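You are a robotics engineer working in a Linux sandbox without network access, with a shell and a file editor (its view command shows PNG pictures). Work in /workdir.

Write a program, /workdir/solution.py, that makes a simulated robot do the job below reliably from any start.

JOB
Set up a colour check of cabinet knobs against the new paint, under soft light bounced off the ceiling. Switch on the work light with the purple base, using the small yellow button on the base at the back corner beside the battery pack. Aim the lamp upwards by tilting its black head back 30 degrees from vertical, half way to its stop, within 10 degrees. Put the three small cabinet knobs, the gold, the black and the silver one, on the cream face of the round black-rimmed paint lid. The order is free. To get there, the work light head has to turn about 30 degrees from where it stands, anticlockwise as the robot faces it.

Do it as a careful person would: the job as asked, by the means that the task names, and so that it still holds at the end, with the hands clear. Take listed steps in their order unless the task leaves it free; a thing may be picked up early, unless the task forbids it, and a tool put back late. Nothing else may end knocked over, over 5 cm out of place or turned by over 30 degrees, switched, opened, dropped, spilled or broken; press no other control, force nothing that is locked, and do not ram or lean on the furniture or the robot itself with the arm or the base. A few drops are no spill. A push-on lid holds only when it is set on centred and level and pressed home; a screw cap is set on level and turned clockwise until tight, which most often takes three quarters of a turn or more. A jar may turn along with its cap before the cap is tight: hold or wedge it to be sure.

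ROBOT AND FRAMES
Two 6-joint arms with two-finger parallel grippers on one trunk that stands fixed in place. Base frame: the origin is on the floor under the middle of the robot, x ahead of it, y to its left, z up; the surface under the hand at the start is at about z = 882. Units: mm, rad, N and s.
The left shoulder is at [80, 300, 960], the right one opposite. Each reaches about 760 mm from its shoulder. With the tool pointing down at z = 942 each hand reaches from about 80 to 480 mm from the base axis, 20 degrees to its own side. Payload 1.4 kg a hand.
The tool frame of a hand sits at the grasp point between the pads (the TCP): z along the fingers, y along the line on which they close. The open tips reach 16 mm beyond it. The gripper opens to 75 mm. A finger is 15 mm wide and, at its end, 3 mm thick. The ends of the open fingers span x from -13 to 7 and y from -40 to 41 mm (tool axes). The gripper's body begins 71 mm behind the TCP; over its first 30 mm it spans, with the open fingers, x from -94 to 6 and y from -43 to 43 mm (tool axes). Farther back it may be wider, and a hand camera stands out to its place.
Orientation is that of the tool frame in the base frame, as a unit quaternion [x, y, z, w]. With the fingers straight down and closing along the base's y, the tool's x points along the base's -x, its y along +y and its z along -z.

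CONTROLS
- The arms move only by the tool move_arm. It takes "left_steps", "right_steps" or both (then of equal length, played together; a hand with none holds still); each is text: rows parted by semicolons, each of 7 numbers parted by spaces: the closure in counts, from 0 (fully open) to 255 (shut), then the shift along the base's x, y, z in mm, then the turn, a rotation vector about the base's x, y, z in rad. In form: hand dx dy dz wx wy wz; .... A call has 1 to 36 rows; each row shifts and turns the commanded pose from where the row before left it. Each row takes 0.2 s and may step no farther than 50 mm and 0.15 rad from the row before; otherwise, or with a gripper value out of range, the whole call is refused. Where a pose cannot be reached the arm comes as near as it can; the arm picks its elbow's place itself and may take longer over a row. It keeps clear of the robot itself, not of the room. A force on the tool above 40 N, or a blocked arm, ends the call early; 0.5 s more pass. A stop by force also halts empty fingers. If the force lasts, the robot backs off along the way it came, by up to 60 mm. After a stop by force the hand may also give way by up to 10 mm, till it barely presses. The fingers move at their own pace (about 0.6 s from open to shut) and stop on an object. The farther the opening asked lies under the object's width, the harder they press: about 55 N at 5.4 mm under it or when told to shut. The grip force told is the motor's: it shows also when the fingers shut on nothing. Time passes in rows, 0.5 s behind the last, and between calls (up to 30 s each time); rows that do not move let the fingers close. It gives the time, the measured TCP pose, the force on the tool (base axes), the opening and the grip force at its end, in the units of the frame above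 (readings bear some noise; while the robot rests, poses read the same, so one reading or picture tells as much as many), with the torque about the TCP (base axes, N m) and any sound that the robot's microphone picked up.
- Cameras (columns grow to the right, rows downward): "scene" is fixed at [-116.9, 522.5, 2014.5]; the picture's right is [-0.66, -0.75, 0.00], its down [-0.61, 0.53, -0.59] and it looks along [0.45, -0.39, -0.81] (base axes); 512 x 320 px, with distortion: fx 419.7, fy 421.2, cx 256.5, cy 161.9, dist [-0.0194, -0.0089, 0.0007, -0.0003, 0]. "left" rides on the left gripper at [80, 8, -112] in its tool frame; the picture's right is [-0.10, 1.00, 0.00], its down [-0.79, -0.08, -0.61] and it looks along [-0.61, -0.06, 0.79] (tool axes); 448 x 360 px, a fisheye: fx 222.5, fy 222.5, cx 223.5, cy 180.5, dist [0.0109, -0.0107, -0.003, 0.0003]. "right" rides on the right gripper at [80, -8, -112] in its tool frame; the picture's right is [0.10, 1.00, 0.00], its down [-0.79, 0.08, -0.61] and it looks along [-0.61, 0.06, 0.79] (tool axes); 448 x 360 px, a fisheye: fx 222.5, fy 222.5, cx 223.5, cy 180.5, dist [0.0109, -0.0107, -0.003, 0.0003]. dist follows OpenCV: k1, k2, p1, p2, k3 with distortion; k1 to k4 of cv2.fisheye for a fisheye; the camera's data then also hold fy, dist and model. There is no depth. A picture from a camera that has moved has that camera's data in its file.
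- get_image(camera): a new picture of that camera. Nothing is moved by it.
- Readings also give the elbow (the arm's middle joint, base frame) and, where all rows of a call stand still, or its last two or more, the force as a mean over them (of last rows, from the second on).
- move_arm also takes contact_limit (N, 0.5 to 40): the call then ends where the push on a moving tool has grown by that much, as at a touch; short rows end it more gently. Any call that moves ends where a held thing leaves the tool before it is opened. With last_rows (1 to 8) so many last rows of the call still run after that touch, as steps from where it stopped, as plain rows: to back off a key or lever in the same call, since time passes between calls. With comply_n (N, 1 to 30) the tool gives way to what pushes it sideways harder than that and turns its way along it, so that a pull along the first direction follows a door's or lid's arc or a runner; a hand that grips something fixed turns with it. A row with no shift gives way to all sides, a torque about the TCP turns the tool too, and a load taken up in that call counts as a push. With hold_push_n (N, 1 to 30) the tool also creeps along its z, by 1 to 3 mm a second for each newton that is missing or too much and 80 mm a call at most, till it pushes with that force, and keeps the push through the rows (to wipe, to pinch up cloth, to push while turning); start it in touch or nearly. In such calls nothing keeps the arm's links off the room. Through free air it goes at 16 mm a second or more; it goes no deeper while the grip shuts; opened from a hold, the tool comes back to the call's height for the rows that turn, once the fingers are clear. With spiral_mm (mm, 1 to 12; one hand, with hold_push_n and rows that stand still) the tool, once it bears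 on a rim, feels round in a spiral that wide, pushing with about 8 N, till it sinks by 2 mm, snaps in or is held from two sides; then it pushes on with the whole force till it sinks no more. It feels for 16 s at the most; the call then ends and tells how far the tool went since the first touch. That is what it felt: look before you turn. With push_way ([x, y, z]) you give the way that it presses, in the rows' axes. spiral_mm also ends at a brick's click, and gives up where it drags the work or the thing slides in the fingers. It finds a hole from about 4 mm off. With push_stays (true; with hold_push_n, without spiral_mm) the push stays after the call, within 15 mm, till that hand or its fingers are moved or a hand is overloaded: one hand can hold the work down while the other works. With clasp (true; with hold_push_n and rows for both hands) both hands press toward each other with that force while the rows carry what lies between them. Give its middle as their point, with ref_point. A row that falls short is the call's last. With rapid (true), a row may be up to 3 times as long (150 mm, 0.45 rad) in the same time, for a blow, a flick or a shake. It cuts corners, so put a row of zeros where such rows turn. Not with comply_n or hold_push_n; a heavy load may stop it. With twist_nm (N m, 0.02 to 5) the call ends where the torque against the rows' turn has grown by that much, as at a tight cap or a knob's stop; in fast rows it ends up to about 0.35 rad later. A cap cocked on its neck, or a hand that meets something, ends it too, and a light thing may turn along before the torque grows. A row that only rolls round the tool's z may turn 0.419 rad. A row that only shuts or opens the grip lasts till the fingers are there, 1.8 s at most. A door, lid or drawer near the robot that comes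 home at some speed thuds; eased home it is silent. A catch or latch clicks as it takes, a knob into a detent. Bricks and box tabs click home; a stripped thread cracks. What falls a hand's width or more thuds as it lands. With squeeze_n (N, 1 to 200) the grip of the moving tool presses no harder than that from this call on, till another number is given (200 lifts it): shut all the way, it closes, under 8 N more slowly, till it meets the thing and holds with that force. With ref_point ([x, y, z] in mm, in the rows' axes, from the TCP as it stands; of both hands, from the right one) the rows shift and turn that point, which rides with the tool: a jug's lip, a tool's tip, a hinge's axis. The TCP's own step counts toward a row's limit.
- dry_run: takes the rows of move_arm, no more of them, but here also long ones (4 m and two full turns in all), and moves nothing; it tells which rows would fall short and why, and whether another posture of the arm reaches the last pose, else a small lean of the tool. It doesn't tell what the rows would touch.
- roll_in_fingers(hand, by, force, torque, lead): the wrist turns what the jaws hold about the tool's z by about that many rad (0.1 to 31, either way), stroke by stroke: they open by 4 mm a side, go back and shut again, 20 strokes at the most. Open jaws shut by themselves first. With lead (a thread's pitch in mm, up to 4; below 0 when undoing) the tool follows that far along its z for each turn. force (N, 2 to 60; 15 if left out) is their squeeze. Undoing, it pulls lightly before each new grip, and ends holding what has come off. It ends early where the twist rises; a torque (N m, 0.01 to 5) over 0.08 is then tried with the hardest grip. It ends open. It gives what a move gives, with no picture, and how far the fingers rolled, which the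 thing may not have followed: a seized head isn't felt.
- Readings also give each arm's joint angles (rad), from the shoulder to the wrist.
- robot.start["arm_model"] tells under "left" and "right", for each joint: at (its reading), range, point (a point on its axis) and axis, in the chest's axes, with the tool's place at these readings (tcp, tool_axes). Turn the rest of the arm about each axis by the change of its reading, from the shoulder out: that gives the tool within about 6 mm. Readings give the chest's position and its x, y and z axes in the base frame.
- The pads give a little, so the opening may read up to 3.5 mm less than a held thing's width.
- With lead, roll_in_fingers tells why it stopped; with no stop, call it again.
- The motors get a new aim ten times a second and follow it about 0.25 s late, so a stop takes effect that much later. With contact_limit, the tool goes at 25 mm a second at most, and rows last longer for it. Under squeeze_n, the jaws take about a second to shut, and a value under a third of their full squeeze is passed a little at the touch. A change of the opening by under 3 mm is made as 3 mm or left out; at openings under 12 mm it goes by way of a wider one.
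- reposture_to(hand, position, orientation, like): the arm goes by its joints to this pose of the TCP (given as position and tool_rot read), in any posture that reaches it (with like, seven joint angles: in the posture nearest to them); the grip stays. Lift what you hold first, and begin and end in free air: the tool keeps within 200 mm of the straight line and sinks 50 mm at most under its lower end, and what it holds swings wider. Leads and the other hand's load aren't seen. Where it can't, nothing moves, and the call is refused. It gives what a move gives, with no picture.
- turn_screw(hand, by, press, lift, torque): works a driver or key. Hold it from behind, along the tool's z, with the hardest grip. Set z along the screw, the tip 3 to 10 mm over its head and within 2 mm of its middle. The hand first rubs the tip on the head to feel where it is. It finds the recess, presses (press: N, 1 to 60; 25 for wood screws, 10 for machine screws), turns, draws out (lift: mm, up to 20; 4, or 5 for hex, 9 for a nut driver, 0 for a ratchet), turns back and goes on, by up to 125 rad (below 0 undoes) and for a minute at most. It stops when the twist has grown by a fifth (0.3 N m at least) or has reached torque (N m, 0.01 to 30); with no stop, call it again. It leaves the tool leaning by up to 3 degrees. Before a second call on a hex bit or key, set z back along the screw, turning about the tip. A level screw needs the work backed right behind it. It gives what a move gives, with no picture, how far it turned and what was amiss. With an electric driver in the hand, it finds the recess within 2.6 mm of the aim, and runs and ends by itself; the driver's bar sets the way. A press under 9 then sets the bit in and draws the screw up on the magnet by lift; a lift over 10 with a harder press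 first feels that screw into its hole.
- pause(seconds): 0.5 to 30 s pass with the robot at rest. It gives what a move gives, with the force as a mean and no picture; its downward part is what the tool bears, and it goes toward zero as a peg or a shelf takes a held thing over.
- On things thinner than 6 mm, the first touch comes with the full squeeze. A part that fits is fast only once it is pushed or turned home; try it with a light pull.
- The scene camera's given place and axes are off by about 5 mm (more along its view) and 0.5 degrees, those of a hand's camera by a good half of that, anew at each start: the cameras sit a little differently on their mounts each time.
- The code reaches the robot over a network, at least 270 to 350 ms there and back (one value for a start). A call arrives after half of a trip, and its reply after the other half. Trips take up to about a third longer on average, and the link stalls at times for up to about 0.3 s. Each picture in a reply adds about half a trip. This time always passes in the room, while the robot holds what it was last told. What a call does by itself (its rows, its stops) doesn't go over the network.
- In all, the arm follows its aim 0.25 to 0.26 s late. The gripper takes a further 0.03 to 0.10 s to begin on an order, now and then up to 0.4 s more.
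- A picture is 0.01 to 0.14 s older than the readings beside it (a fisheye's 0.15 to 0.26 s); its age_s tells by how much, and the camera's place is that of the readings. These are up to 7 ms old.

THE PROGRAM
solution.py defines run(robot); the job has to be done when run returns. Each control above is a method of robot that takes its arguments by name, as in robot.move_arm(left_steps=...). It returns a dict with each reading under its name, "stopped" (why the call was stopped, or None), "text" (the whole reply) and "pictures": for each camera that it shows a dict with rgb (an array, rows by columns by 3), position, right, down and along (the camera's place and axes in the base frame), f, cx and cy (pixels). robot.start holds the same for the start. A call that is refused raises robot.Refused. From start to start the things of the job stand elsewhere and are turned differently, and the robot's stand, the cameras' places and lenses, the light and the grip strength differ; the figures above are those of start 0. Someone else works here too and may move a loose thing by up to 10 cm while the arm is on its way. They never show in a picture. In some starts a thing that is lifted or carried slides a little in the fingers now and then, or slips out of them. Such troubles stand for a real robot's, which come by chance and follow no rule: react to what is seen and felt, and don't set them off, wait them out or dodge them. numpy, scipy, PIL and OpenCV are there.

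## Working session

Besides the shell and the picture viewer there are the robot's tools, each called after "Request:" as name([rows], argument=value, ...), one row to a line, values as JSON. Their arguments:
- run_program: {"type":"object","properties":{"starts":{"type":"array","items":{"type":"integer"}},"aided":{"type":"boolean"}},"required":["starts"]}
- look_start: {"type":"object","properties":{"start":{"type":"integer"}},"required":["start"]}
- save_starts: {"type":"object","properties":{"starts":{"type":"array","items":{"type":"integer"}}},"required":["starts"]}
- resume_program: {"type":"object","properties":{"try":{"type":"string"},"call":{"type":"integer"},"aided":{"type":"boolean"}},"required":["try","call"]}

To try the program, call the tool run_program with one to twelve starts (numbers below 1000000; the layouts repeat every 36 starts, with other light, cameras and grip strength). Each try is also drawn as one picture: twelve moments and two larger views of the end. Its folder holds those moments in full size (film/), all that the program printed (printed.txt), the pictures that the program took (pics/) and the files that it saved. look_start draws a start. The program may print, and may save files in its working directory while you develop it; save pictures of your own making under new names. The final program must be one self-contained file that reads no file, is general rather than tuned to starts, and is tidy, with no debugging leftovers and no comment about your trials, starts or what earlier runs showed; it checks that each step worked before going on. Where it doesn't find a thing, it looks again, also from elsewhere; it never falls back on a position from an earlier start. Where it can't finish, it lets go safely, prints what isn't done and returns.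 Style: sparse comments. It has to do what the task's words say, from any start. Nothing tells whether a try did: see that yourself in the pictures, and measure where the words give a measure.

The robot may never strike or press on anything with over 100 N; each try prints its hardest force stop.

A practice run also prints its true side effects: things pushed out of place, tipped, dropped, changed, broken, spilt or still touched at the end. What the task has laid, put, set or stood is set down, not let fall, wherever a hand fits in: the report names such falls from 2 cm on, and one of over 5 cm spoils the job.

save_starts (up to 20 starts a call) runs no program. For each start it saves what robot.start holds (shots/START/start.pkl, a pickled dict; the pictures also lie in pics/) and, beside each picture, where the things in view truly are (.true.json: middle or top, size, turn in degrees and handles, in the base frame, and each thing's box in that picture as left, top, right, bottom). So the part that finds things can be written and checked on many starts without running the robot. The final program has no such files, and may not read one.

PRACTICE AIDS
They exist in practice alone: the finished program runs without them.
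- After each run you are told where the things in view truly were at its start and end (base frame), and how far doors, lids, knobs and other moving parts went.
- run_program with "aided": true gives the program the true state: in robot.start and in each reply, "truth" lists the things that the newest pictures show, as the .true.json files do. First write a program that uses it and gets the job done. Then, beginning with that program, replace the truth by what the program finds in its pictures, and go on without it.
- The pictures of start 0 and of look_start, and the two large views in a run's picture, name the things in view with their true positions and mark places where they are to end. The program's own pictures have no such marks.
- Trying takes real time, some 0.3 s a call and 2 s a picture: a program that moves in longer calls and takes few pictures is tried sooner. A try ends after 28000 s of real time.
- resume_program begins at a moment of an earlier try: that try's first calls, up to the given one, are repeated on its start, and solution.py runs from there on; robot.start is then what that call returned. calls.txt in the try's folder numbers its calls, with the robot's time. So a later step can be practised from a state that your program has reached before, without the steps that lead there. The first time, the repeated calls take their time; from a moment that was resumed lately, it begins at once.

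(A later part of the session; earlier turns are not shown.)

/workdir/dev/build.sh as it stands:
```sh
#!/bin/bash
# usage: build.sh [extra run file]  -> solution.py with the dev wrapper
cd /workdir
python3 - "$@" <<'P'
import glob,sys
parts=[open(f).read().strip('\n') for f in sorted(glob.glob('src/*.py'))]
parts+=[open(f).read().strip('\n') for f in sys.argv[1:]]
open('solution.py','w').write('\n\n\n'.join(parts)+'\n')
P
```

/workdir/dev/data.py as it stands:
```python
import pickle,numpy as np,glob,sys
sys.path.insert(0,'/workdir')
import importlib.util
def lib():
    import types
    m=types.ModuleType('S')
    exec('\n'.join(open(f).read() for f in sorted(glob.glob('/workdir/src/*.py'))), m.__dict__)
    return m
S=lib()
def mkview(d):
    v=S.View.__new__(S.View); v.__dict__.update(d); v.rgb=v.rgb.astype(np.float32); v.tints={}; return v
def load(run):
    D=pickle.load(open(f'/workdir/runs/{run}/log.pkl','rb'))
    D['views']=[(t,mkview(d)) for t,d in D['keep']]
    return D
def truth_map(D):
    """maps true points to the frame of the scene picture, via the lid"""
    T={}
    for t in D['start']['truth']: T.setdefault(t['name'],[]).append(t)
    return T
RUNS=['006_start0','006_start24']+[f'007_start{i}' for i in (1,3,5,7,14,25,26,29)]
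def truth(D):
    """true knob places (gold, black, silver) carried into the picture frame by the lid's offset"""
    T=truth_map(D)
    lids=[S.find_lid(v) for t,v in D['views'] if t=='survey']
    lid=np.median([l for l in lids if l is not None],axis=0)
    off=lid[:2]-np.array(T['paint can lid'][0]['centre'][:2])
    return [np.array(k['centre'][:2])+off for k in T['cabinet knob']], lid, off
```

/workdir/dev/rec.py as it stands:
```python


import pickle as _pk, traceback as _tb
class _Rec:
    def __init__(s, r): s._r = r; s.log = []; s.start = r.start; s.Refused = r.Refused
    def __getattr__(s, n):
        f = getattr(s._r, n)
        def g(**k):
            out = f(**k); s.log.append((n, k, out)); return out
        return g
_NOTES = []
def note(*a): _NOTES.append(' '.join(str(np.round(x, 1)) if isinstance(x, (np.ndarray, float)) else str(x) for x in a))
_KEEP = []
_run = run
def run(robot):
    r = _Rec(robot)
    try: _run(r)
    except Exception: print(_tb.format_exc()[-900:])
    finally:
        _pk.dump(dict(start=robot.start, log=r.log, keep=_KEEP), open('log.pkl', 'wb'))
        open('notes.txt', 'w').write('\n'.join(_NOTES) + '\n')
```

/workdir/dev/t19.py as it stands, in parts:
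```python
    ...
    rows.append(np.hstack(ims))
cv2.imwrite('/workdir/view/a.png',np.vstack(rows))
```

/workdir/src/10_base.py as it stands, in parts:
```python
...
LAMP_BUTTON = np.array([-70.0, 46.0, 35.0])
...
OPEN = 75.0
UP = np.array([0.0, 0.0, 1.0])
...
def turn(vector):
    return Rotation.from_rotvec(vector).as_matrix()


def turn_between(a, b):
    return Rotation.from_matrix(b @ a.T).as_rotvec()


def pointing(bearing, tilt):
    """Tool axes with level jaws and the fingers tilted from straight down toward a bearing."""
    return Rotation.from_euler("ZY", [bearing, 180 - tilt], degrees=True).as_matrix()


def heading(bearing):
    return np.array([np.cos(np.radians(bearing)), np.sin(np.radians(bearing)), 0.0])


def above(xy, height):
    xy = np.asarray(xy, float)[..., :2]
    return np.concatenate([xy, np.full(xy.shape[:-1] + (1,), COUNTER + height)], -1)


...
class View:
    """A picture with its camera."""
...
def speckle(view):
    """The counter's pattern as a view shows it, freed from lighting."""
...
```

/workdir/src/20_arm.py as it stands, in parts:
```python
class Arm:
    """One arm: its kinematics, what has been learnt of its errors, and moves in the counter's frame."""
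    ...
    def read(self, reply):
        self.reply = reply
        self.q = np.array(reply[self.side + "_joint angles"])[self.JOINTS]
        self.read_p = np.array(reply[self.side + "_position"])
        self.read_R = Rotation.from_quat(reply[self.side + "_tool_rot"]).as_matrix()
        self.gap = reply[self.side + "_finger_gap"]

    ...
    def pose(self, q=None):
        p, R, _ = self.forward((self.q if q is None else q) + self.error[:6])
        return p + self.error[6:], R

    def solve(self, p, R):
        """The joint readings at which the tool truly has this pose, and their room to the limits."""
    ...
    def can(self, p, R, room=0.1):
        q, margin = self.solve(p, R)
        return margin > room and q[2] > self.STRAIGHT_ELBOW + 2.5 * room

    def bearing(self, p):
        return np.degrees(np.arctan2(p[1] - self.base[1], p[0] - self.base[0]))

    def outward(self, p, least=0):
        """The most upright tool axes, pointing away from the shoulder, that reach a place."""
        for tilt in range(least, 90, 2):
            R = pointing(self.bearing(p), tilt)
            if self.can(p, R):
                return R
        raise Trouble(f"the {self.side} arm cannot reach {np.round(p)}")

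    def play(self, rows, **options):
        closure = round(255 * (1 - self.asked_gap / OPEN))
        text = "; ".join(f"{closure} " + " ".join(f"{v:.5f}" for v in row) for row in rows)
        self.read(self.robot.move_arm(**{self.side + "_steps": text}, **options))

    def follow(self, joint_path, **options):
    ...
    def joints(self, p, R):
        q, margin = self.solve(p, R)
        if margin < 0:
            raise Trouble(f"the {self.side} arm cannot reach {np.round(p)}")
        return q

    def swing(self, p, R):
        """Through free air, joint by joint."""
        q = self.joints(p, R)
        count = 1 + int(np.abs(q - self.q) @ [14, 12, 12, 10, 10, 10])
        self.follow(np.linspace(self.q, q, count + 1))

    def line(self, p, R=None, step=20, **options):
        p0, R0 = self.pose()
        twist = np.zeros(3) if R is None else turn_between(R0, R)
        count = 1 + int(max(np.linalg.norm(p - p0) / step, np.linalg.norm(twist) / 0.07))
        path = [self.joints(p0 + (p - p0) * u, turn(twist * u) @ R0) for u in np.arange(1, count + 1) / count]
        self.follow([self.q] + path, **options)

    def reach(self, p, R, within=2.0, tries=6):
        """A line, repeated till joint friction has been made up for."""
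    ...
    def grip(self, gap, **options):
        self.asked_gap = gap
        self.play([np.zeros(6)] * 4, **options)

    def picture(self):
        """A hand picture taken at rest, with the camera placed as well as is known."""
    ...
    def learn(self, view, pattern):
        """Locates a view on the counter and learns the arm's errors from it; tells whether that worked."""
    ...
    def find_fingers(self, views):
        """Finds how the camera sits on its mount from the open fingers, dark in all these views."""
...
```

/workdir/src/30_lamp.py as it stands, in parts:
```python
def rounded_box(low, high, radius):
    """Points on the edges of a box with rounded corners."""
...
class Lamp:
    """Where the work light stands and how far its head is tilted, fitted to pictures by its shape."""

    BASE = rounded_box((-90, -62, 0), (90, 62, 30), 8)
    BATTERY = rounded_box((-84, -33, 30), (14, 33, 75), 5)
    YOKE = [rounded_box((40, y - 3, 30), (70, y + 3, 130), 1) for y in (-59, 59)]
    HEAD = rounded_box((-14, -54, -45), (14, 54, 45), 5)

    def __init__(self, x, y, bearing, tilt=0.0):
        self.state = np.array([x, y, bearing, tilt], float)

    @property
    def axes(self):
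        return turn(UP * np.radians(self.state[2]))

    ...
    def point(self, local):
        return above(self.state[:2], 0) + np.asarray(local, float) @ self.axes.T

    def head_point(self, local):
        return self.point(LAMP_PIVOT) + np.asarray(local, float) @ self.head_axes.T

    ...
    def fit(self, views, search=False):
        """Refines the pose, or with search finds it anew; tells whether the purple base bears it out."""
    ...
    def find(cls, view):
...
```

```bash
cd /workdir && python3 - <<'E'
s=open('/workdir/src/30_lamp.py').read()
i=s.index('    BASE = rounded_box'); j=s.index('    def __init__(self, x, y, bearing')
s=s[:i]+'''    BASE = rounded_box((-90, -60, 2), (90, 60, 29), 10)
    BATTERY = rounded_box((-85, -30, 30), (14, 30, 72), 10)
    YOKE = [rounded_box((40, y - 3, 30), (70, y + 3, 131), 1) for y in (-55, 55)]
    HEAD = rounded_box((-13, -51, -45), (13, 51, 45), 10)

'''+s[j:]
open('/workdir/src/30_lamp.py','w').write(s)
E
cat > dev/exp1.py <<'E'
def keep(tag, v):
    d = dict(v.__dict__); d['rgb'] = v.rgb.astype(np.uint8); d.pop('tints'); _KEEP.append((tag, d))
def F(A): return np.array(A.reply[A.side + '_wrist_force']), np.array(A.reply[A.side + '_torque']) * 10, A.gap, A.reply['stopped'], [l for l in A.reply['text'].split('\n') if 'sound' in l or 'hear' in l]
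def run(robot):
    L, R = Arm(robot, 'left'), Arm(robot, 'right')
    def park(A):
        p = above(A.base + 240 * heading(55 if A is L else -30), 170); A.swing(p, A.outward(p))
    for A in (L, R):
        p, Rt = A.pose()
        A.line(p + [-10, 0, 110], pointing(0, 4)); park(A)
    scene = View(robot.get_image(camera='scene')['pictures']['scene']); keep('scene', scene)
    pattern = speckle(scene)[0]
    lamp = Lamp.find(scene); note('lamp', lamp.state)
    views = []
    b = R.bearing(lamp.state)
    for r, db in ((345, -36), (345, -16), (345, 4), (440, -20)):
        p = above(R.base + r * heading(b + db), 175); R.swing(p, R.outward(p))
        views.append(R.picture())
    R.find_fingers(views)
    for v in views:
        R.learn(v, pattern); keep('survey', v)
    note('lamp', lamp.fit(views), lamp.state)
    lamp.state[3] = 0
    # side photo
    R.swing(np.array([420, 60, 1160.]), pointing(45, 60))
    p = L.base + 250 * heading(-45); p[2] = 1150
    L.swing(p, pointing(-45, 56)); v = L.picture(); keep('side', v); note('R', *R.pose())
    R.grip(0); v = L.picture(); keep('side', v); keep('shut', R.picture()); R.grip(OPEN)
    park(L)
    # head
    def hold(angle, tilt):
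        m = Lamp(*lamp.state[:3], angle)
        return m.head_point([0, -28, 31]), m.head_axes @ lamp.axes.T @ pointing(lamp.state[2] + 90, tilt)
    tilt = next(t for t in range(56, 90, 2) if all(R.can(*hold(a, t), 0.05) for a in (0, 35)))
    note('tilt', tilt)
    p, Rt = hold(0, tilt)
    back = p - 75 * Rt[:, 2]
    R.swing(back, Rt); v = R.picture(); note('learn', R.learn(v, pattern)); keep('head0', v)
    m = Lamp(*lamp.state); note(m.fit([v]), m.state)
    R.reach(p - 40 * Rt[:, 2], Rt, 3); note('miss', R.reach(p, Rt, 3, 3), F(R)); keep('head1', R.picture())
    R.grip(0, squeeze_n=30); note(F(R), R.pose()[0] - p); keep('head2', R.picture())
    for a in (10, 20, 30):
        R.follow([R.q] + [R.joints(*hold(x, tilt)) for x in np.arange(a - 8, a + 1, 2)])
        q, Rq = R.pose(); note(a, F(R), (q - hold(a, tilt)[0]) @ lamp.axes, np.degrees(turn_between(Rt, Rq)) @ lamp.axes)
    keep('head3', R.picture())
    R.grip(OPEN); keep('head4', R.picture())
    q, Rq = R.pose(); R.line(q - 75 * Rq[:, 2]); R.line(back, Rt)
    v = R.picture(); note('learn', R.learn(v, pattern)); keep('head5', v)
    m = Lamp(*lamp.state[:3], 30); note(m.fit([v]), m.state)
    p = above(R.base + 400 * heading(b), 200); R.swing(p, R.outward(p))
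    v = R.picture(); note('learn', R.learn(v, pattern)); keep('head6', v)
    m = Lamp(*lamp.state[:3], 30); note(m.fit([v]), m.state)
    park(R)
    # button
    button = lamp.point(LAMP_BUTTON)
    views = []
    b = L.bearing(button)
    for r, db in ((330, 25), (330, 8), (330, -10), (420, 10)):
        p = above(L.base + r * heading(b + db), 175); L.swing(p, L.outward(p))
        views.append(L.picture())
    L.find_fingers(views)
    for v in views:
        note('learn', L.learn(v, pattern)); keep('left', v)
    m = Lamp(*lamp.state[:3], 30); note(m.fit(views), m.state)
    Rt = turn(-lamp.axes[:, 0] * np.radians(14)) @ pointing(lamp.state[2], 42)
    tcp = button - Rt @ [5, 0, 16]
    L.grip(0)
    L.swing(tcp + 80 * UP, Rt); v = L.picture(); note('learn', L.learn(v, pattern)); keep('b0', v)
    note('miss', L.reach(tcp + 25 * UP, Rt)); v = L.picture(); note('learn', L.learn(v, pattern)); keep('b1', v)
    note('miss', L.reach(tcp + 10 * UP, Rt)); v = L.picture(); note('learn', L.learn(v, pattern)); keep('b2', v)
    for k in range(8):
        L.play([[0, 0, -2.0, 0, 0, 0]] * 2 + [np.zeros(6)]); note(k, L.pose()[0] - tcp, F(L))
        if k % 2: keep('b3', L.picture())
    L.line(tcp + 80 * UP); keep('b4', L.picture()); note(F(L))
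    park(L)
    keep('scene2', View(robot.get_image(camera='scene')['pictures']['scene']))
E
dev/build.sh dev/exp1.py dev/rec.py; python3 -c "import solution"
```

```text
(no output)
```

Request:
run_program(starts=[0])

```text
start 0: the program ran to its end; ended at 208 s after 108 calls; force stops 0; side effects: none; picture: runs/008_start0/film.png
truly, at the start (base frame, mm): work light button middle [553.0, 262.0, 948.0], slid to -0.0 (shut 0.0, open 3.0); work light head middle [609.0, 141.0, 1030.0], turned to 0.0 degrees (shut 0.0, open 60.0); cabinet knob middle [526.0, 10.0, 929.0], turned -99.0 degrees; paint can lid middle [635.0, -72.0, 918.0], turned -90.0 degrees; cabinet knob middle [420.0, 52.0, 929.0], turned 132.0 degrees; cabinet knob middle [509.0, -40.0, 929.0], turned 22.0 degrees; dishwasher rinse button middle [388.0, -275.0, 755.0], slid to -0.0 (shut 0.0, open 3.0); dishwasher start button middle [388.0, -335.0, 755.0], slid to -0.0 (shut 0.0, open 3.0); dishwasher cancel button middle [388.0, -395.0, 755.0], slid to -0.0 (shut 0.0, open 3.0); flat screwdriver middle [529.0, -172.0, 929.0], turned 18.0 degrees; paint brush middle [498.0, -455.0, 959.0], turned -170.0 degrees; battery pack middle [545.0, 205.0, 968.0], turned 45.0 degrees; work light middle [570.0, 180.0, 980.0], turned 45.0 degrees; painting set box middle [555.0, -500.0, 949.0], turned -169.0 degrees; cardboard insert middle [555.0, -500.0, 935.0], turned -169.0 degrees; roller cover middle [502.0, -541.0, 982.0], turned -162.0 degrees
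truly, at the end (base frame, mm): work light button middle [559.0, 265.0, 948.0], slid to -0.0 (shut 0.0, open 3.0); work light head middle [612.0, 143.0, 1030.0], turned to 28.6 degrees (shut 0.0, open 60.0); cabinet knob middle [526.0, 10.0, 929.0], turned -99.0 degrees; paint can lid middle [635.0, -72.0, 918.0], turned -90.0 degrees; cabinet knob middle [420.0, 52.0, 929.0], turned 132.0 degrees; cabinet knob middle [509.0, -40.0, 929.0], turned 22.0 degrees; paint brush middle [498.0, -455.0, 959.0], turned -170.0 degrees; roller cover middle [502.0, -541.0, 982.0], turned -162.0 degrees; cardboard insert middle [555.0, -500.0, 935.0], turned -169.0 degrees; painting set box middle [555.0, -500.0, 949.0], turned -169.0 degrees; plaster flake middle [287.0, -702.0, 916.0], turned -40.0 degrees; flat screwdriver middle [529.0, -172.0, 929.0], turned 18.0 degrees; dishwasher cancel button middle [388.0, -395.0, 755.0], slid to -0.0 (shut 0.0, open 3.0); dishwasher start button middle [388.0, -335.0, 755.0], slid to -0.0 (shut 0.0, open 3.0); crumpled shrink wrap middle [410.0, -716.0, 929.0], its own corners [[324.0, -655.0, 921.0], [352.0, -790.0, 923.0], [479.0, -769.0, 917.0], [462.0, -651.0, 915.0]], 47% lying open; dishwasher rinse button middle [388.0, -275.0, 755.0], slid to -0.0 (shut 0.0, open 3.0)
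truly, parts that move: work light button slides from 0 (shut) to 3 (open) mm: -0 at the start, -0 to 3 on the way, -0 at the end; work light head turns from 0 (shut) to 60 (open) degrees: 0 at the start, 0 to 28.6 on the way, 28.6 at the end; dishwasher rinse button slides from 0 (shut) to 3 (open) mm: -0 at the start, -0 to -0 on the way, -0 at the end; dishwasher start button slides from 0 (shut) to 3 (open) mm: -0 at the start, -0 to -0 on the way, -0 at the end; dishwasher cancel button slides from 0 (shut) to 3 (open) mm: -0 at the start, -0 to -0 on the way, -0 at the end; peninsula top drawer slides from 0 (shut) to 400 (open) mm: 0 at the start, 0 to 0 on the way, 0 at the end
```

```bash
cd /workdir && cat runs/008_start0/notes.txt | sed 's/  */ /g' && cat > dev/show.py <<'E'
from data import *
import cv2
run,cols,scale=sys.argv[1],int(sys.argv[2]),float(sys.argv[3]); tags=sys.argv[4:]
D=load(run); ims=[]
for i,(t,v) in enumerate(D['views']):
    if any(t.startswith(x) or x==str(i) for x in tags):
        im=v.rgb.astype(np.uint8)[...,::-1]
        im=im[:290][::-1,::-1] if v.fisheye else cv2.resize(im,(448,290))
        im=cv2.resize(im,None,fx=scale,fy=scale,interpolation=cv2.INTER_CUBIC)
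        cv2.putText(im,f'{i} {t}',(5,20),0,0.6,(0,255,255),2); ims.append(im)
while len(ims)%cols: ims.append(ims[0]*0)
cv2.imwrite('/workdir/view/a.png',np.vstack([np.hstack(ims[i:i+cols]) for i in range(0,len(ims),cols)]))
E
cd dev && python3 show.py 008_start0 2 2 side shut
```

```text
lamp [561.2 176.5 -44.2 -1.8]
lamp True [561.2 176.5 -46.1 -8. ]
R [ 423.7 58.5 1151.8] [[-0.4 -0.7 0.6]
 [-0.4 0.7 0.6]
 [-0.9 0. -0.5]]
tilt 66
learn True
True [559.2 175.2 -46.1 1. ]
miss 4.8 (array([8.2, 6.3, 2.6]), array([-0.3, 0.9, 0.2]), 74.9, None, [])
(array([5.5, 3.2, 3.7]), array([-0.3, 1. , 1.5]), 29.8, None, []) [-0.9 1.2 17.1]
10 (array([-2. , -2.7, 1.5]), array([3.7, 1.9, 3.8]), 29.8, None, []) [-3. -0.2 15.8] [ 2.2 -8.4 0.5]
20 (array([2.9, 2. , 7.6]), array([1.6, 3.3, 3. ]), 29.8, None, []) [-3.9 0.7 15.2] [ 1.9 -20. -0.4]
30 (array([0.2, 1.4, 7.4]), array([1.1, 2.8, 2.8]), 29.8, None, []) [-5.4 3.5 13.1] [ 2.4 -30.1 -0.7]
learn True
True [563.5 179.5 -45.9 31.8]
learn True
True [565.2 179. -47.4 26.2]
learn True
learn True
learn True
learn True
True [565.2 179.5 -45.8 24.5]
learn True
miss 0.9
learn True
miss 1.2
learn True
0 [-0.4 0.1 6. ] (array([ 0.5, 1.1, -0.7]), array([0.3, 0.4, 0.2]), 0.0, None, [])
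1 [0.2 1.1 3. ] (array([4.7, 0.8, 0.9]), array([0. , 0.6, 0. ]), 0.0, None, [])
2 [0.8 0.9 0.1] (array([7.5, 1.2, 3.5]), array([0.6, 1.1, 0.3]), 0.0, None, [])
3 [ 0.7 -0. 0.2] (array([6. , 1.8, 3.2]), array([0.7, 0.7, 0.6]), 0.0, None, ['heard: click'])
4 [ 0.8 -0.1 -1.7] (array([6.1, 1.7, 5.7]), array([0.6, 1.4, 0.4]), 0.0, None, [])
5 [ 0.5 -0.5 -2.9] (array([5.7, 1.7, 5.1]), array([ 0.6, 1. , -0.1]), 0.0, None, [])
6 [ 0.6 -0.8 -2.9] (array([4. , 2.2, 6.5]), array([0. , 1.3, 0.1]), 0.0, None, [])
7 [ 5.5 -1.5 -3.7] (array([4.8, 1.2, 4.7]), array([-0.3, 1.3, 0.2]), 0.0, None, [])
(array([-2.5, -0.7, -1.9]), array([-0.6, -0.1, 0. ]), 0.0, None, [])
```

View /workdir/view/a.png

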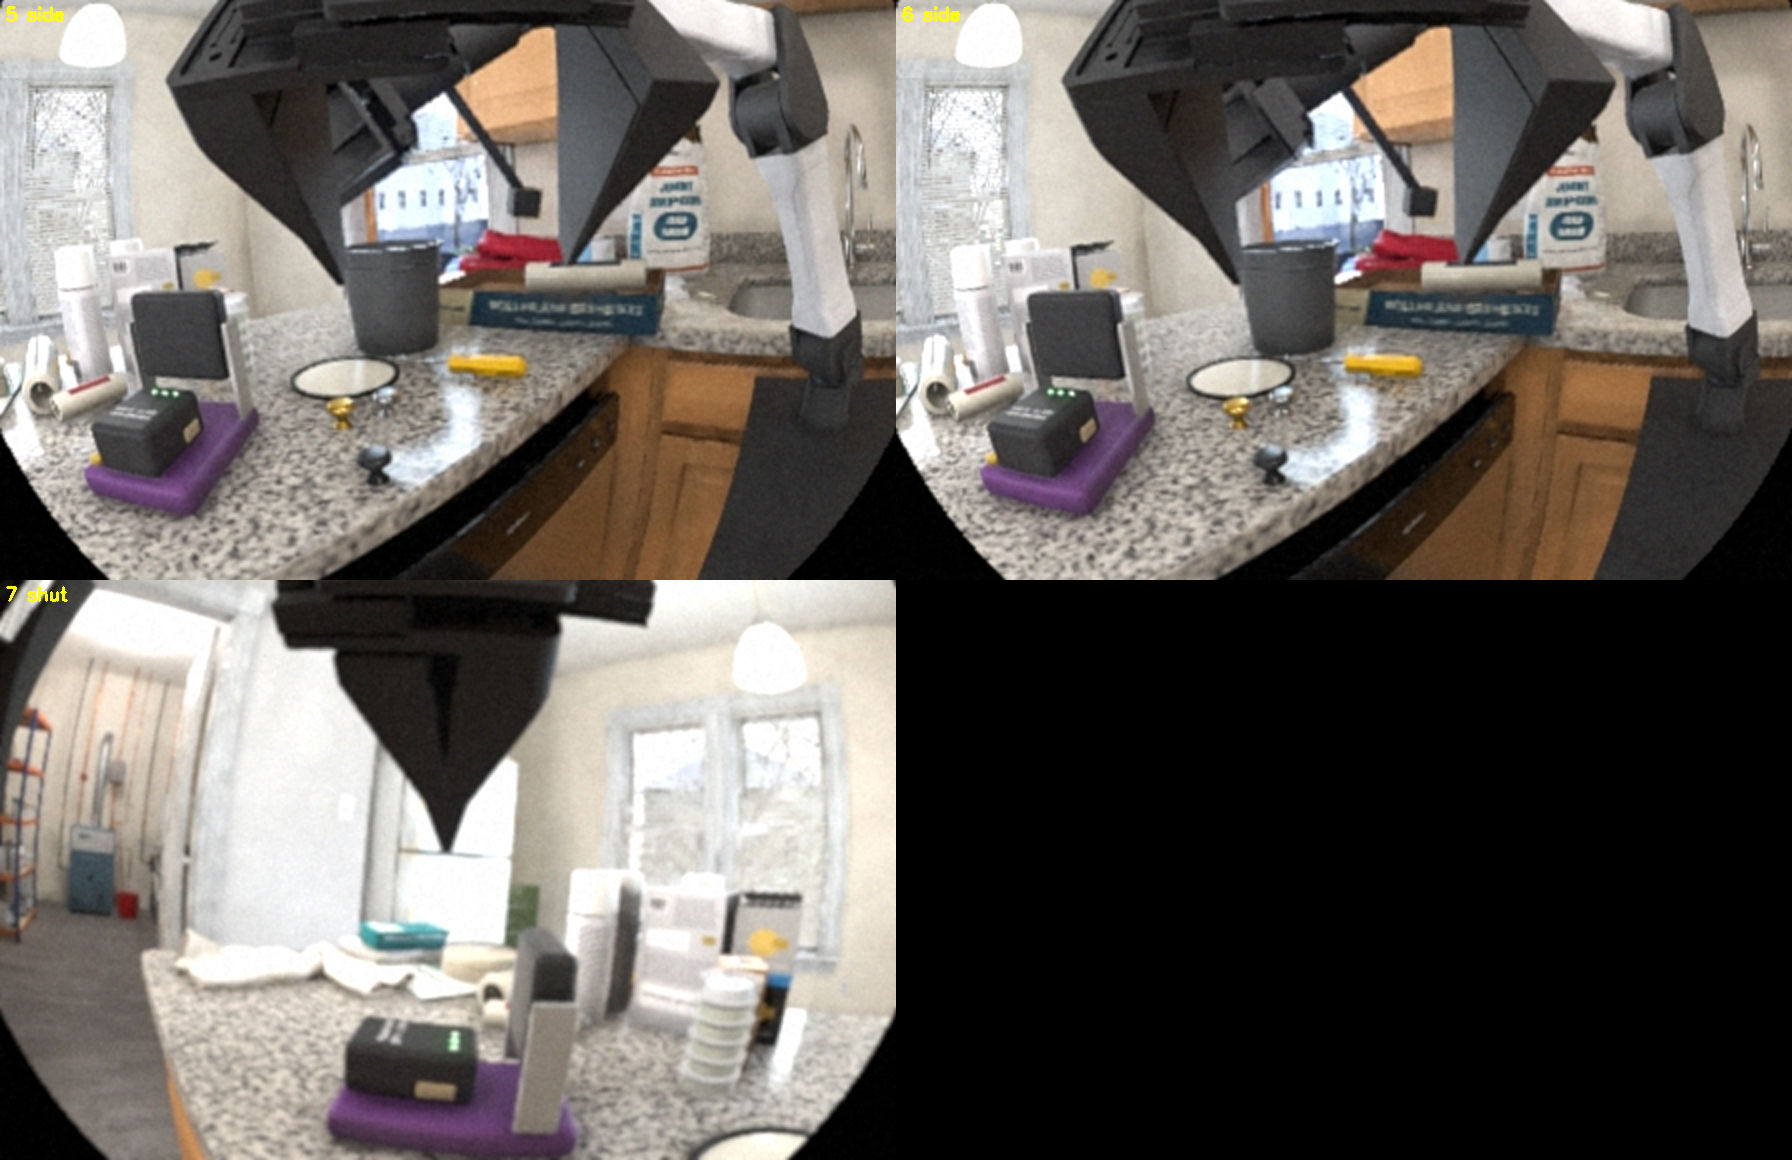

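```bash
cd /workdir/dev && python3 show.py 008_start0 5 0.85 head b0 b1 b2 b3 b4 scene2 && cat > moves.py <<'E'
from data import *
np.set_printoptions(precision=1,suppress=True,linewidth=200)
D=load(sys.argv[1]); a,b=int(sys.argv[2]),int(sys.argv[3])
pos={s:np.array(D['start'][s+'_position']) for s in('left','right')}; cmd={s:pos[s].copy() for s in pos}; side='right'
for i,(n,k,o) in enumerate(D['log'],1):
    if n=='get_image':
        if a<=i<=b: print(i,'image')
        continue
    d=np.zeros(6); nr=0; g=''
    for s in pos:
        if s+'_steps' in k:
            side=s; rows=np.array([r.split() for r in k[s+'_steps'].split(';')],float); d=rows[:,1:].sum(0); nr=len(rows); cmd[s]+=d[:3]; g=int(rows[-1,0])
    p=np.array(o[side+'_position'])
    if a<=i<=b: print(i,n[:5],side[0],o['t'],nr,g,'cmd',d[:3],'moved',p-pos[side],'cmd-read',cmd[side]-p,'F',np.array(o[side+'_wrist_force']),'gap',o[side+'_finger_gap'],o['stopped'] or '',{x:y for x,y in k.items() if 'steps' not in x and x!='seconds'} or '',o.get('heard',''))
    for s in pos: pos[s]=np.array(o[s+'_position'])
E
python3 moves.py 008_start0 28 56
```

```text
28 pause r 64.4 0  cmd [0. 0. 0.] moved [0.  0.  0.1] cmd-read [-1.   0.7  6.6] F [2.  1.  0.9] gap 0.0   
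29 image
30 move_ r 67.1 4 0 cmd [0. 0. 0.] moved [0.2 0.6 0.6] cmd-read [-1.2  0.1  6. ] F [4.6 2.7 4.2] gap 74.9   
31 move_ l 75.0 35 0 cmd [ -1.5 345.8 -64.3] moved [ -0.2 344.4 -64.9] cmd-read [0.6 0.4 0.7] F [-0.5 -1.5 -2.8] gap 75.0   
32 move_ l 76.8 5 0 cmd [-35.3  27.   -5.4] moved [-34.6  27.   -5.5] cmd-read [-0.1  0.4  0.8] F [-0.9 -2.  -4. ] gap 75.0   
33 move_ r 80.1 12 0 cmd [106.2   8.4 -61.2] moved [102.5   7.5 -50.8] cmd-read [ 2.9  0.9 -4.3] F [-1.6 -1.2  1.9] gap 74.9   
34 pause r 81.4 0  cmd [0. 0. 0.] moved [-0.1  0.   0.1] cmd-read [ 3.   0.9 -4.4] F [-2.3 -0.8  0.1] gap 74.9   
35 image
36 move_ r 84.0 4 0 cmd [ 30.8  22.6 -20. ] moved [ 31.7  22.4 -18.9] cmd-read [ 2.1  1.1 -5.5] F [-7.  -4.5 -3. ] gap 74.9   
37 move_ r 85.5 3 0 cmd [ 25.8  24.2 -17.3] moved [ 28.   23.9 -20. ] cmd-read [-0.2  1.5 -2.8] F [-3.6 -2.2 -0.4] gap 74.9   
38 move_ r 86.7 2 0 cmd [-2.1  0.4  3.2] moved [ -0.6   1.7 -13.5] cmd-read [-1.7  0.2 13.9] F [6.8 5.1 1.1] gap 74.9   
39 move_ r 88.0 2 0 cmd [-2.  -0.9 16.7] moved [-1.7 -1.  21. ] cmd-read [-2.   0.3  9.6] F [8.2 6.3 2.6] gap 74.9   
40 pause r 89.3 0  cmd [0. 0. 0.] moved [ 0.   0.  -0.3] cmd-read [-2.   0.3  9.9] F [6.  4.3 2.2] gap 74.9   
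41 image
42 move_ r 93.4 4 255 cmd [0. 0. 0.] moved [-1.3  1.  12.9] cmd-read [-0.7 -0.7 -3. ] F [5.5 3.2 3.7] gap 29.8  {'squeeze_n': 30} 
43 pause r 94.7 0  cmd [0. 0. 0.] moved [0. 0. 0.] cmd-read [-0.7 -0.7 -3. ] F [5.4 2.9 4.3] gap 29.8   
44 image
45 move_ r 97.2 6 255 cmd [ -1.8   3.6 -17.9] moved [-4.7  5.9 -2. ] cmd-read [  2.2  -3.  -19. ] F [-2.  -2.7  1.5] gap 29.8   
46 move_ r 99.2 6 255 cmd [ -0.3   2.8 -17.7] moved [-2.   5.8 -3.3] cmd-read [  4.   -6.  -33.3] F [2.9 2.  7.6] gap 29.8   
47 move_ r 101.3 6 255 cmd [ -0.2   1.  -17.8] moved [-1.1  6.7 -4.2] cmd-read [  4.8 -11.7 -47. ] F [0.2 1.4 7.4] gap 29.8   
48 pause r 102.6 0  cmd [0. 0. 0.] moved [0.  0.  0.1] cmd-read [  4.8 -11.7 -47.1] F [0.8 2.4 6.8] gap 29.8   
49 image
50 move_ r 105.1 4 0 cmd [0. 0. 0.] moved [  1.5  -8.2 -38. ] cmd-read [ 3.3 -3.5 -9.1] F [-4.7 -4.7 -1. ] gap 74.9   
51 pause r 106.5 0  cmd [0. 0. 0.] moved [0.1 0.  0. ] cmd-read [ 3.2 -3.5 -9.1] F [-4.3 -4.7 -2.2] gap 74.9   
52 image
53 move_ r 108.8 5 0 cmd [-60.7 -32.3  29. ] moved [-54.8 -35.8  13.9] cmd-read [-2.7  0.1  6. ] F [ 3.2  1.1 -0.3] gap 74.9   
54 move_ r 111.6 10 0 cmd [ 12.1 -21.   47.8] moved [ 10.3 -20.   43.8] cmd-read [-0.9 -0.9 10. ] F [-1.2 -0.7 -2.1] gap 74.9   
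55 pause r 112.9 0  cmd [0. 0. 0.] moved [0.  0.  0.2] cmd-read [-0.9 -0.9  9.8] F [-0.4 -0.5 -3.5] gap 74.9   
56 image
```

View /workdir/view/a.png

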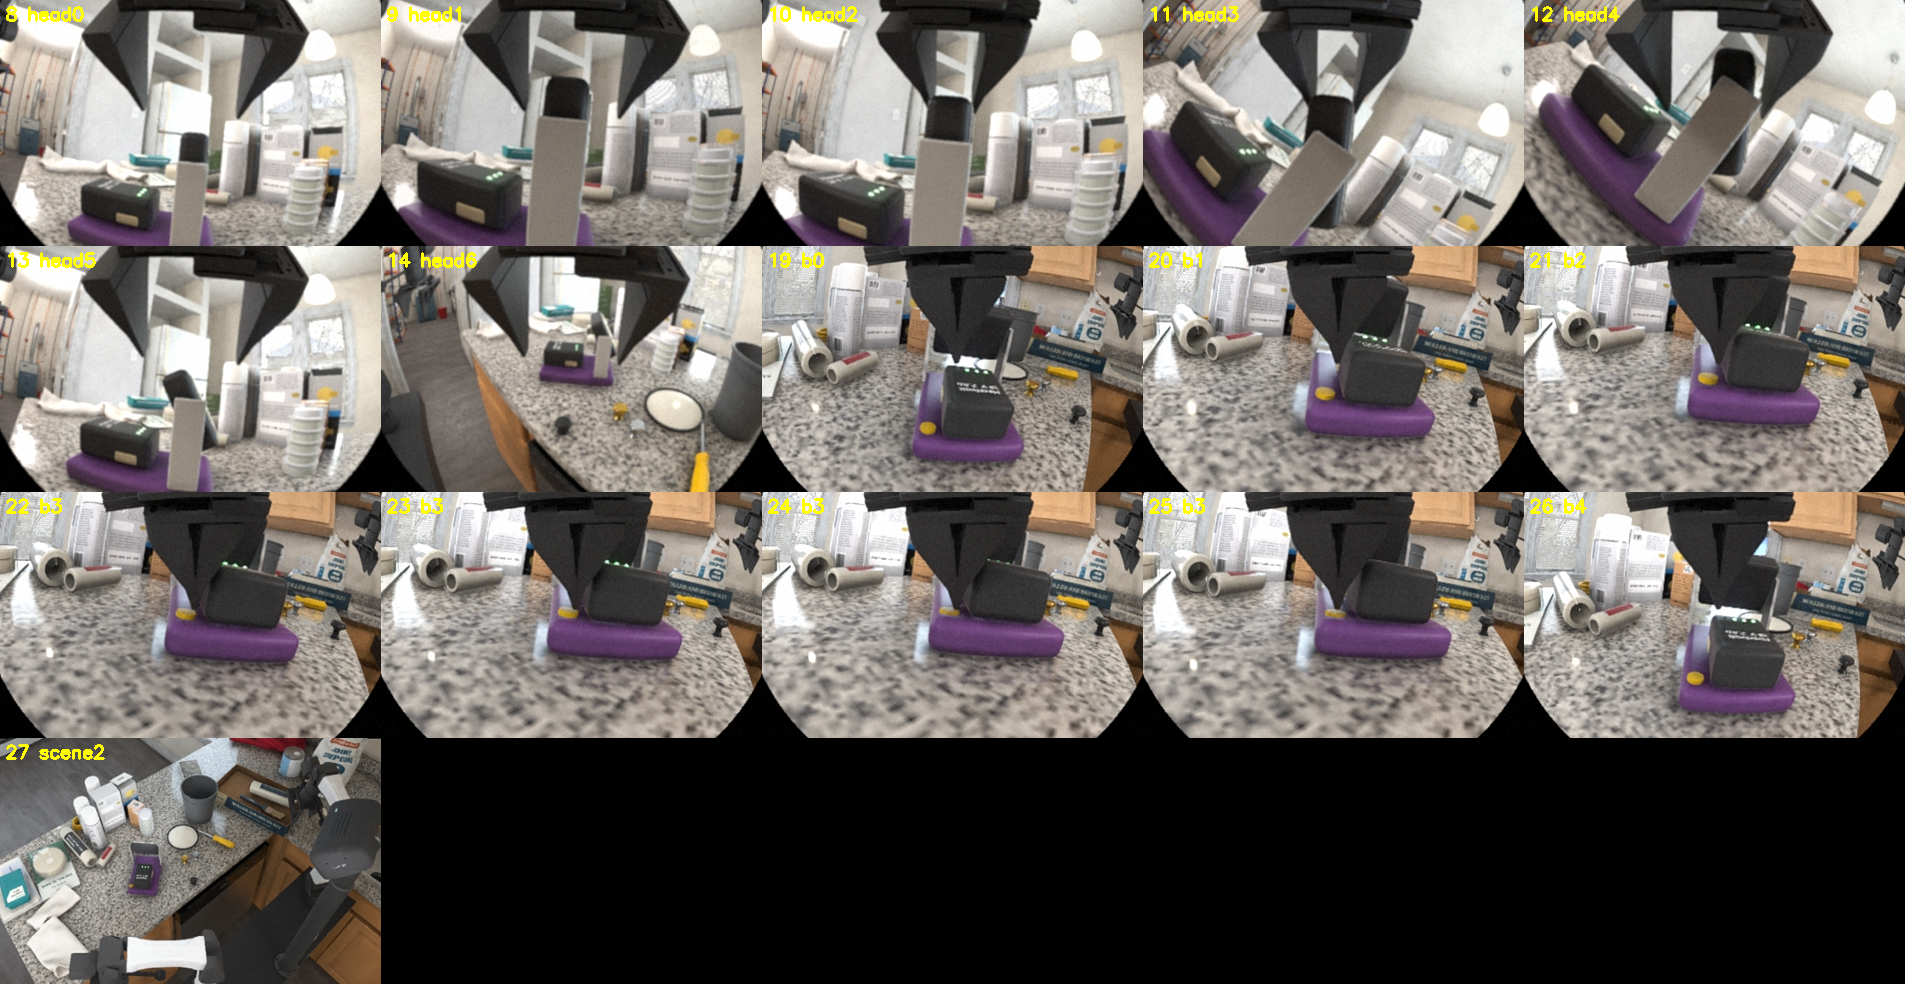

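```bash
cd /workdir/dev && cat > jl.py <<'E'
from data import *
np.set_printoptions(precision=2,suppress=True,linewidth=220,floatmode='fixed',sign=' ')
def trace(run,side):
    D=load(run)
    class R: pass
    r=R(); r.start=D['start']; A=S.Arm(r,side)
    p,Rm=A.read_p.copy(),A.read_R.copy(); c=A.solve(p,Rm)[0]; q=A.q.copy(); out=[]
    for i,(n,k,o) in enumerate(D['log'],1):
        if n=='get_image': continue
        moved=side+'_steps' in k
        last=np.zeros(6); c0=c
        if moved:
            rows=np.array([r.split() for r in k[side+'_steps'].split(';')],float)
            for row in rows[:,1:]:
                p=p+row[:3]; Rm=S.turn(row[3:])@Rm
                if np.any(row):
                    c2=A.solve(p,Rm)[0]
                    if c2 is not None: last=c2-c; c=c2
        A.read(o)
        if moved or np.abs(A.q-q).max()>0.002: out.append((i,n,c-c0,last,A.q-q,c-A.q,A.q.copy(),p-A.read_p))
        q=A.q.copy()
    return out
if __name__=='__main__':
    for i,n,dc,last,dq,e,q,ep in trace(sys.argv[1],sys.argv[2]):
        if int(sys.argv[3])<=i<=int(sys.argv[4]): print(f'{i:3}',n[:1],'dc',np.degrees(dc),'dq',np.degrees(dq),'c-q',np.degrees(e),'z',ep[2].round(1))
E
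python3 jl.py 008_start0 right 0 44; python3 jl.py 008_start0 left 76 108
```

```text
  3 m dc [  0.33  -9.68 -15.85  21.85   0.65   0.78] dq [  0.00  -9.22 -15.47  21.89   0.34   0.17] c-q [ 0.29 -0.45 -0.35 -0.09  0.35  0.57] z 2.9
  4 m dc [-30.05  -9.35 -13.34   5.82   0.44   0.20] dq [-29.51  -9.28 -13.52   5.61   0.97   0.80] c-q [-0.25 -0.53 -0.17  0.11 -0.18 -0.04] z 2.8
  6 m dc [ 36.99  21.12 -21.72  -1.08  -0.64  -0.59] dq [ 36.50  20.11 -21.08  -1.09  -0.80  -0.63] c-q [ 0.24  0.49 -0.80  0.12 -0.01 -0.01] z 1.0
  8 p dc [ 0.00  0.00  0.00  0.00  0.00  0.00] dq [ 0.11  0.00  0.00  0.00  0.00  0.00] c-q [ 0.13  0.49 -0.80  0.12 -0.01 -0.01] z 0.7
 10 m dc [19.99  1.16 -1.05  0.27  0.04 -0.33] dq [19.82  1.20 -1.32  0.29 -0.11 -0.34] c-q [ 0.30  0.44 -0.54  0.11  0.14  0.01] z 0.0
 13 m dc [ 20.21   0.02   0.24   0.00   0.17   0.06] dq [20.28  0.00  0.06 -0.11  0.23  0.00] c-q [ 0.23  0.46 -0.30  0.22  0.07  0.07] z -1.3
 16 m dc [-23.97  19.40 -25.84   0.70  -0.01   0.14] dq [-23.38  19.14 -25.27   0.69   0.40   0.17] c-q [-0.37  0.67 -0.87  0.23 -0.33  0.03] z -1.0
 19 m dc [ 18.93 -12.86  20.71 -40.91  -4.92  -1.64] dq [ 18.51 -11.80  20.28 -40.45  -4.93  -1.38] c-q [ 0.05 -0.39 -0.45 -0.22 -0.33 -0.24] z 7.3
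 21 m dc [ 0.00  0.00  0.00  0.00  0.00  0.00] dq [ 0.00  0.00  0.11  0.00  0.00  0.00] c-q [ 0.05 -0.39 -0.56 -0.22 -0.33 -0.24] z 7.1
 22 p dc [ 0.00  0.00  0.00  0.00  0.00  0.00] dq [ 0.00 -0.11  0.00  0.00  0.00  0.00] c-q [ 0.05 -0.28 -0.56 -0.22 -0.33 -0.24] z 7.0
 25 m dc [ 0.00  0.00  0.00  0.00  0.00  0.00] dq [ 0.00  0.00  0.00  0.00 -0.17 -0.23] c-q [ 0.05 -0.28 -0.56 -0.22 -0.16 -0.01] z 6.7
 30 m dc [ 0.00  0.00  0.00  0.00  0.00  0.00] dq [ 0.00  0.00  0.00 -0.34  0.00  0.00] c-q [ 0.05 -0.28 -0.56  0.12 -0.16 -0.01] z 6.0
 31 m dc [ 0.00  0.00  0.00  0.00  0.00  0.00] dq [ 0.06 -0.11  0.11  0.00  0.00  0.00] c-q [-0.00 -0.16 -0.67  0.12 -0.16 -0.01] z 6.1
 33 m dc [ -7.73  12.25   2.48 -21.30  -6.16  -2.92] dq [ -7.56  11.63   1.26 -20.00  -5.90  -2.58] c-q [-0.17  0.45  0.55 -1.18 -0.42 -0.35] z -4.3
 36 m dc [  0.13  10.92 -13.32   2.73   0.13  -0.20] dq [  0.06  10.08 -11.17   0.40   0.00   0.00] c-q [-0.10  1.29 -1.60  1.15 -0.29 -0.55] z -5.5
 37 m dc [  0.57  18.61 -31.05  13.44   0.58   0.01] dq [  0.34  20.40 -34.21  15.64   0.17  -0.23] c-q [ 0.12 -0.50  1.56 -1.05  0.12 -0.31] z -2.8
 38 m dc [ 0.22 -3.90  7.56 -4.47  0.40  0.23] dq [ 0.17 -2.06  6.59 -3.55  0.34  0.11] c-q [ 0.17 -2.34  2.52 -1.98  0.18 -0.20] z 13.9
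 39 m dc [ 0.05 -1.86  1.05 -0.98  0.07  0.11] dq [ 0.00 -2.75  2.18 -1.89  0.06  0.00] c-q [ 0.22 -1.45  1.40 -1.07  0.19 -0.09] z 9.6
 42 m dc [ 0.00  0.00  0.00  0.00  0.00  0.00] dq [ 0.11 -0.86  0.00 -0.69 -0.29  0.00] c-q [ 0.10 -0.59  1.40 -0.38  0.47 -0.09] z -3.0
 77 m dc [ -0.59  -2.52  17.12 -15.97  -2.70   0.52] dq [ -0.74  -1.32  16.73 -15.70  -2.98   0.11] c-q [-0.04 -0.33 -0.46  0.11 -0.29  0.32] z 4.9
 78 m dc [ 0.14 -1.15  0.25 -0.20  0.29  0.40] dq [ 0.11 -0.69  0.17 -0.17  0.00  0.40] c-q [-0.01 -0.79 -0.38  0.09  0.00  0.32] z 8.3
 79 m dc [ 0.03 -0.47  0.09 -0.03  0.28 -0.00] dq [ 0.00 -0.63  0.52 -0.23  0.00 -0.11] c-q [ 0.02 -0.62 -0.80  0.29  0.28  0.44] z 9.0
 82 m dc [ 0.01 -1.18  5.21 -4.12  0.27  0.12] dq [ 0.00 -1.38  4.70 -3.78  0.29  0.34] c-q [ 0.03 -0.43 -0.28 -0.05  0.26  0.21] z 5.2
 83 m dc [ 0.01  0.28  0.38 -0.30 -0.02 -0.22] dq [ 0.00  0.00  0.63 -0.63  0.00 -0.11] c-q [ 0.04 -0.15 -0.53  0.28  0.24  0.11] z 3.5
 86 m dc [ 0.00 -0.09  1.06 -0.96 -0.00 -0.00] dq [ 0.00  0.11  1.09 -0.86  0.00  0.00] c-q [ 0.04 -0.35 -0.56  0.17  0.24  0.11] z 5.3
 87 m dc [ 0.00 -0.07  1.03 -0.95 -0.00 -0.00] dq [-0.11  0.00  0.69 -0.80  0.00  0.00] c-q [ 0.15 -0.43 -0.23  0.02  0.24  0.11] z 4.4
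 90 m dc [ 0.00 -0.05  1.00 -0.94 -0.00 -0.00] dq [ 0.00 -0.11  0.92 -1.03 -0.11  0.00] c-q [ 0.15 -0.37 -0.15  0.11  0.36  0.11] z 3.1
 91 m dc [ 0.00 -0.04  0.97 -0.93 -0.00 -0.00] dq [ 0.11 -0.63  1.09 -1.09  0.00  0.00] c-q [ 0.04  0.23 -0.27  0.27  0.36  0.11] z -1.0
 94 m dc [ 0.00 -0.02  0.94 -0.92 -0.00 -0.00] dq [-0.11  0.00  0.57 -0.57 -0.40  0.00] c-q [ 0.15  0.21  0.10 -0.07  0.76  0.11] z -2.7
 95 m dc [ 0.00 -0.00  0.91 -0.91 -0.00 -0.00] dq [ 0.00 -0.29  0.80 -0.74 -0.11  0.00] c-q [ 0.15  0.49  0.21 -0.24  0.87  0.11] z -6.3
 98 m dc [ 0.00  0.01  0.89 -0.90 -0.00 -0.00] dq [-0.06 -0.40  0.80 -0.80 -0.29  0.11] c-q [ 0.21  0.91  0.29 -0.28  1.16 -0.01] z -9.9
 99 m dc [ 0.00  0.03  0.86 -0.89 -0.00 -0.00] dq [ 0.00 -0.06  0.74 -2.12 -0.52  0.06] c-q [ 0.21  0.99  0.41  0.95  1.67 -0.06] z -14.4
102 m dc [ -0.28   2.18 -22.92  20.95  -0.10  -0.34] dq [ -0.23   2.06 -21.26  21.03   1.15  -0.29] c-q [ 0.16  1.11 -1.31  0.87  0.43 -0.11] z -3.4
103 p dc [ 0.00  0.00  0.00  0.00  0.00  0.00] dq [ 0.11  0.00  0.00  0.00  0.00  0.00] c-q [ 0.05  1.11 -1.31  0.87  0.43 -0.11] z -3.5
106 m dc [-39.55 -31.54  26.33  10.78  30.14  28.95] dq [-39.42 -30.37  25.50  11.40  30.08  28.02] c-q [-0.08 -0.07 -0.47  0.25  0.49  0.82] z 2.1
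107 m dc [-11.64  -9.26   7.62   3.30   8.85   8.52] dq [-11.92  -8.82   6.88   3.15   8.82   8.71] c-q [ 0.20 -0.50  0.27  0.40  0.52  0.63] z 0.6
```

```bash
cd /workdir/dev && cat > t22.py <<'E'
from data import *
import cv2
D=load('008_start0'); V=D['views']
a,b=V[0][1].rgb,V[27][1].rgb
d=np.clip(128+4*(b-a),0,255)
c,e=V[19][1].rgb[:290][::-1,::-1],V[26][1].rgb[:290][::-1,::-1]
top=np.hstack([cv2.resize(x,None,fx=1.75,fy=1.75) for x in (b,d)])
bot=np.hstack([cv2.resize(x.copy(),(896,580)) for x in (c,e)])
cv2.imwrite('/workdir/view/a.png',np.vstack([top,bot])[...,::-1].astype(np.uint8))
for n,k,o in D['log'][89:93]:
    if n!='get_image': print({x:y for x,y in o.items() if x not in('pictures','text') and not x.startswith(('right','chest'))}); print(o['text'][-200:])
E
python3 t22.py | cut -c1-700 | head -30
```

```text
{'stopped': None, 't': 179.0, 'left_position': [553.3, 271.7, 976.7], 'left_tool_rot': [0.334, 0.857, -0.214, 0.328], 'left_wrist_force': [7.5, 1.2, 3.5], 'left_torque': [0.06, 0.11, 0.03], 'left_finger_gap': 0.0, 'left_gripper_force': 41.9, 'left_joint angles': [-0.112, 0.583, 0.0, 1.194, 0.895, 0.89, -0.684], 'left_elbow': [224.0, 318.0, 1179.9], "left joints allow a turn about the tool's z of": [1.396, -2.793]}
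]
right_elbow: [45.0, -291.9, 1220.9]
left joints allow a turn about the tool's z of: [1.396, -2.793]
chest position: [-0.1, 0.0, 959.9]
chest axes: [[1.0, 0.0, 0.0], [0.0, 1.0, 0.0], [0.0, 0.0, 1.0]]
{'stopped': None, 't': 180.4, 'left_position': [552.8, 270.9, 976.8], 'left_tool_rot': [0.335, 0.856, -0.213, 0.332], 'left_wrist_force': [6.0, 1.8, 3.2], 'left_torque': [0.07, 0.07, 0.06], 'left_finger_gap': 0.0, 'left_gripper_force': 42.3, 'left_joint angles': [-0.11, 0.572, 0.0, 1.213, 0.876, 0.89, -0.684], 'left_elbow': [222.0, 318.0, 1181.7], "left joints allow a turn about the tool's z of": [1.396, -2.793], 'heard': 'click'}
: [45.0, -291.9, 1220.9]
left joints allow a turn about the tool's z of: [1.396, -2.793]
chest position: [-0.1, 0.0, 959.9]
chest axes: [[1.0, 0.0, 0.0], [0.0, 1.0, 0.0], [0.0, 0.0, 1.0]]
heard: click
{'stopped': None, 't': 181.8, 'left_position': [552.8, 270.9, 976.7], 'left_tool_rot': [0.335, 0.856, -0.213, 0.332], 'left_wrist_force': [5.9, 1.7, 4.3], 'left_mean force': [5.12, 1.34, 3.11], 'left_torque': [0.07, 0.12, 0.04], 'left_finger_gap': 0.0, 'left_gripper_force': 42.4, 'left_joint angles': [-0.11, 0.572, 0.0, 1.213, 0.876, 0.89, -0.684], 'left_elbow': [222.0, 318.0, 1181.7]}
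ht_joint angles: [-0.522, -0.14, 0.0, 1.508, 1.44, 1.517, -0.002]
right_elbow: [45.0, -291.9, 1220.9]
chest position: [-0.1, 0.0, 959.9]
chest axes: [[1.0, 0.0, 0.0], [0.0, 1.0, 0.0], [0.0, 0.0, 1.0]]
```

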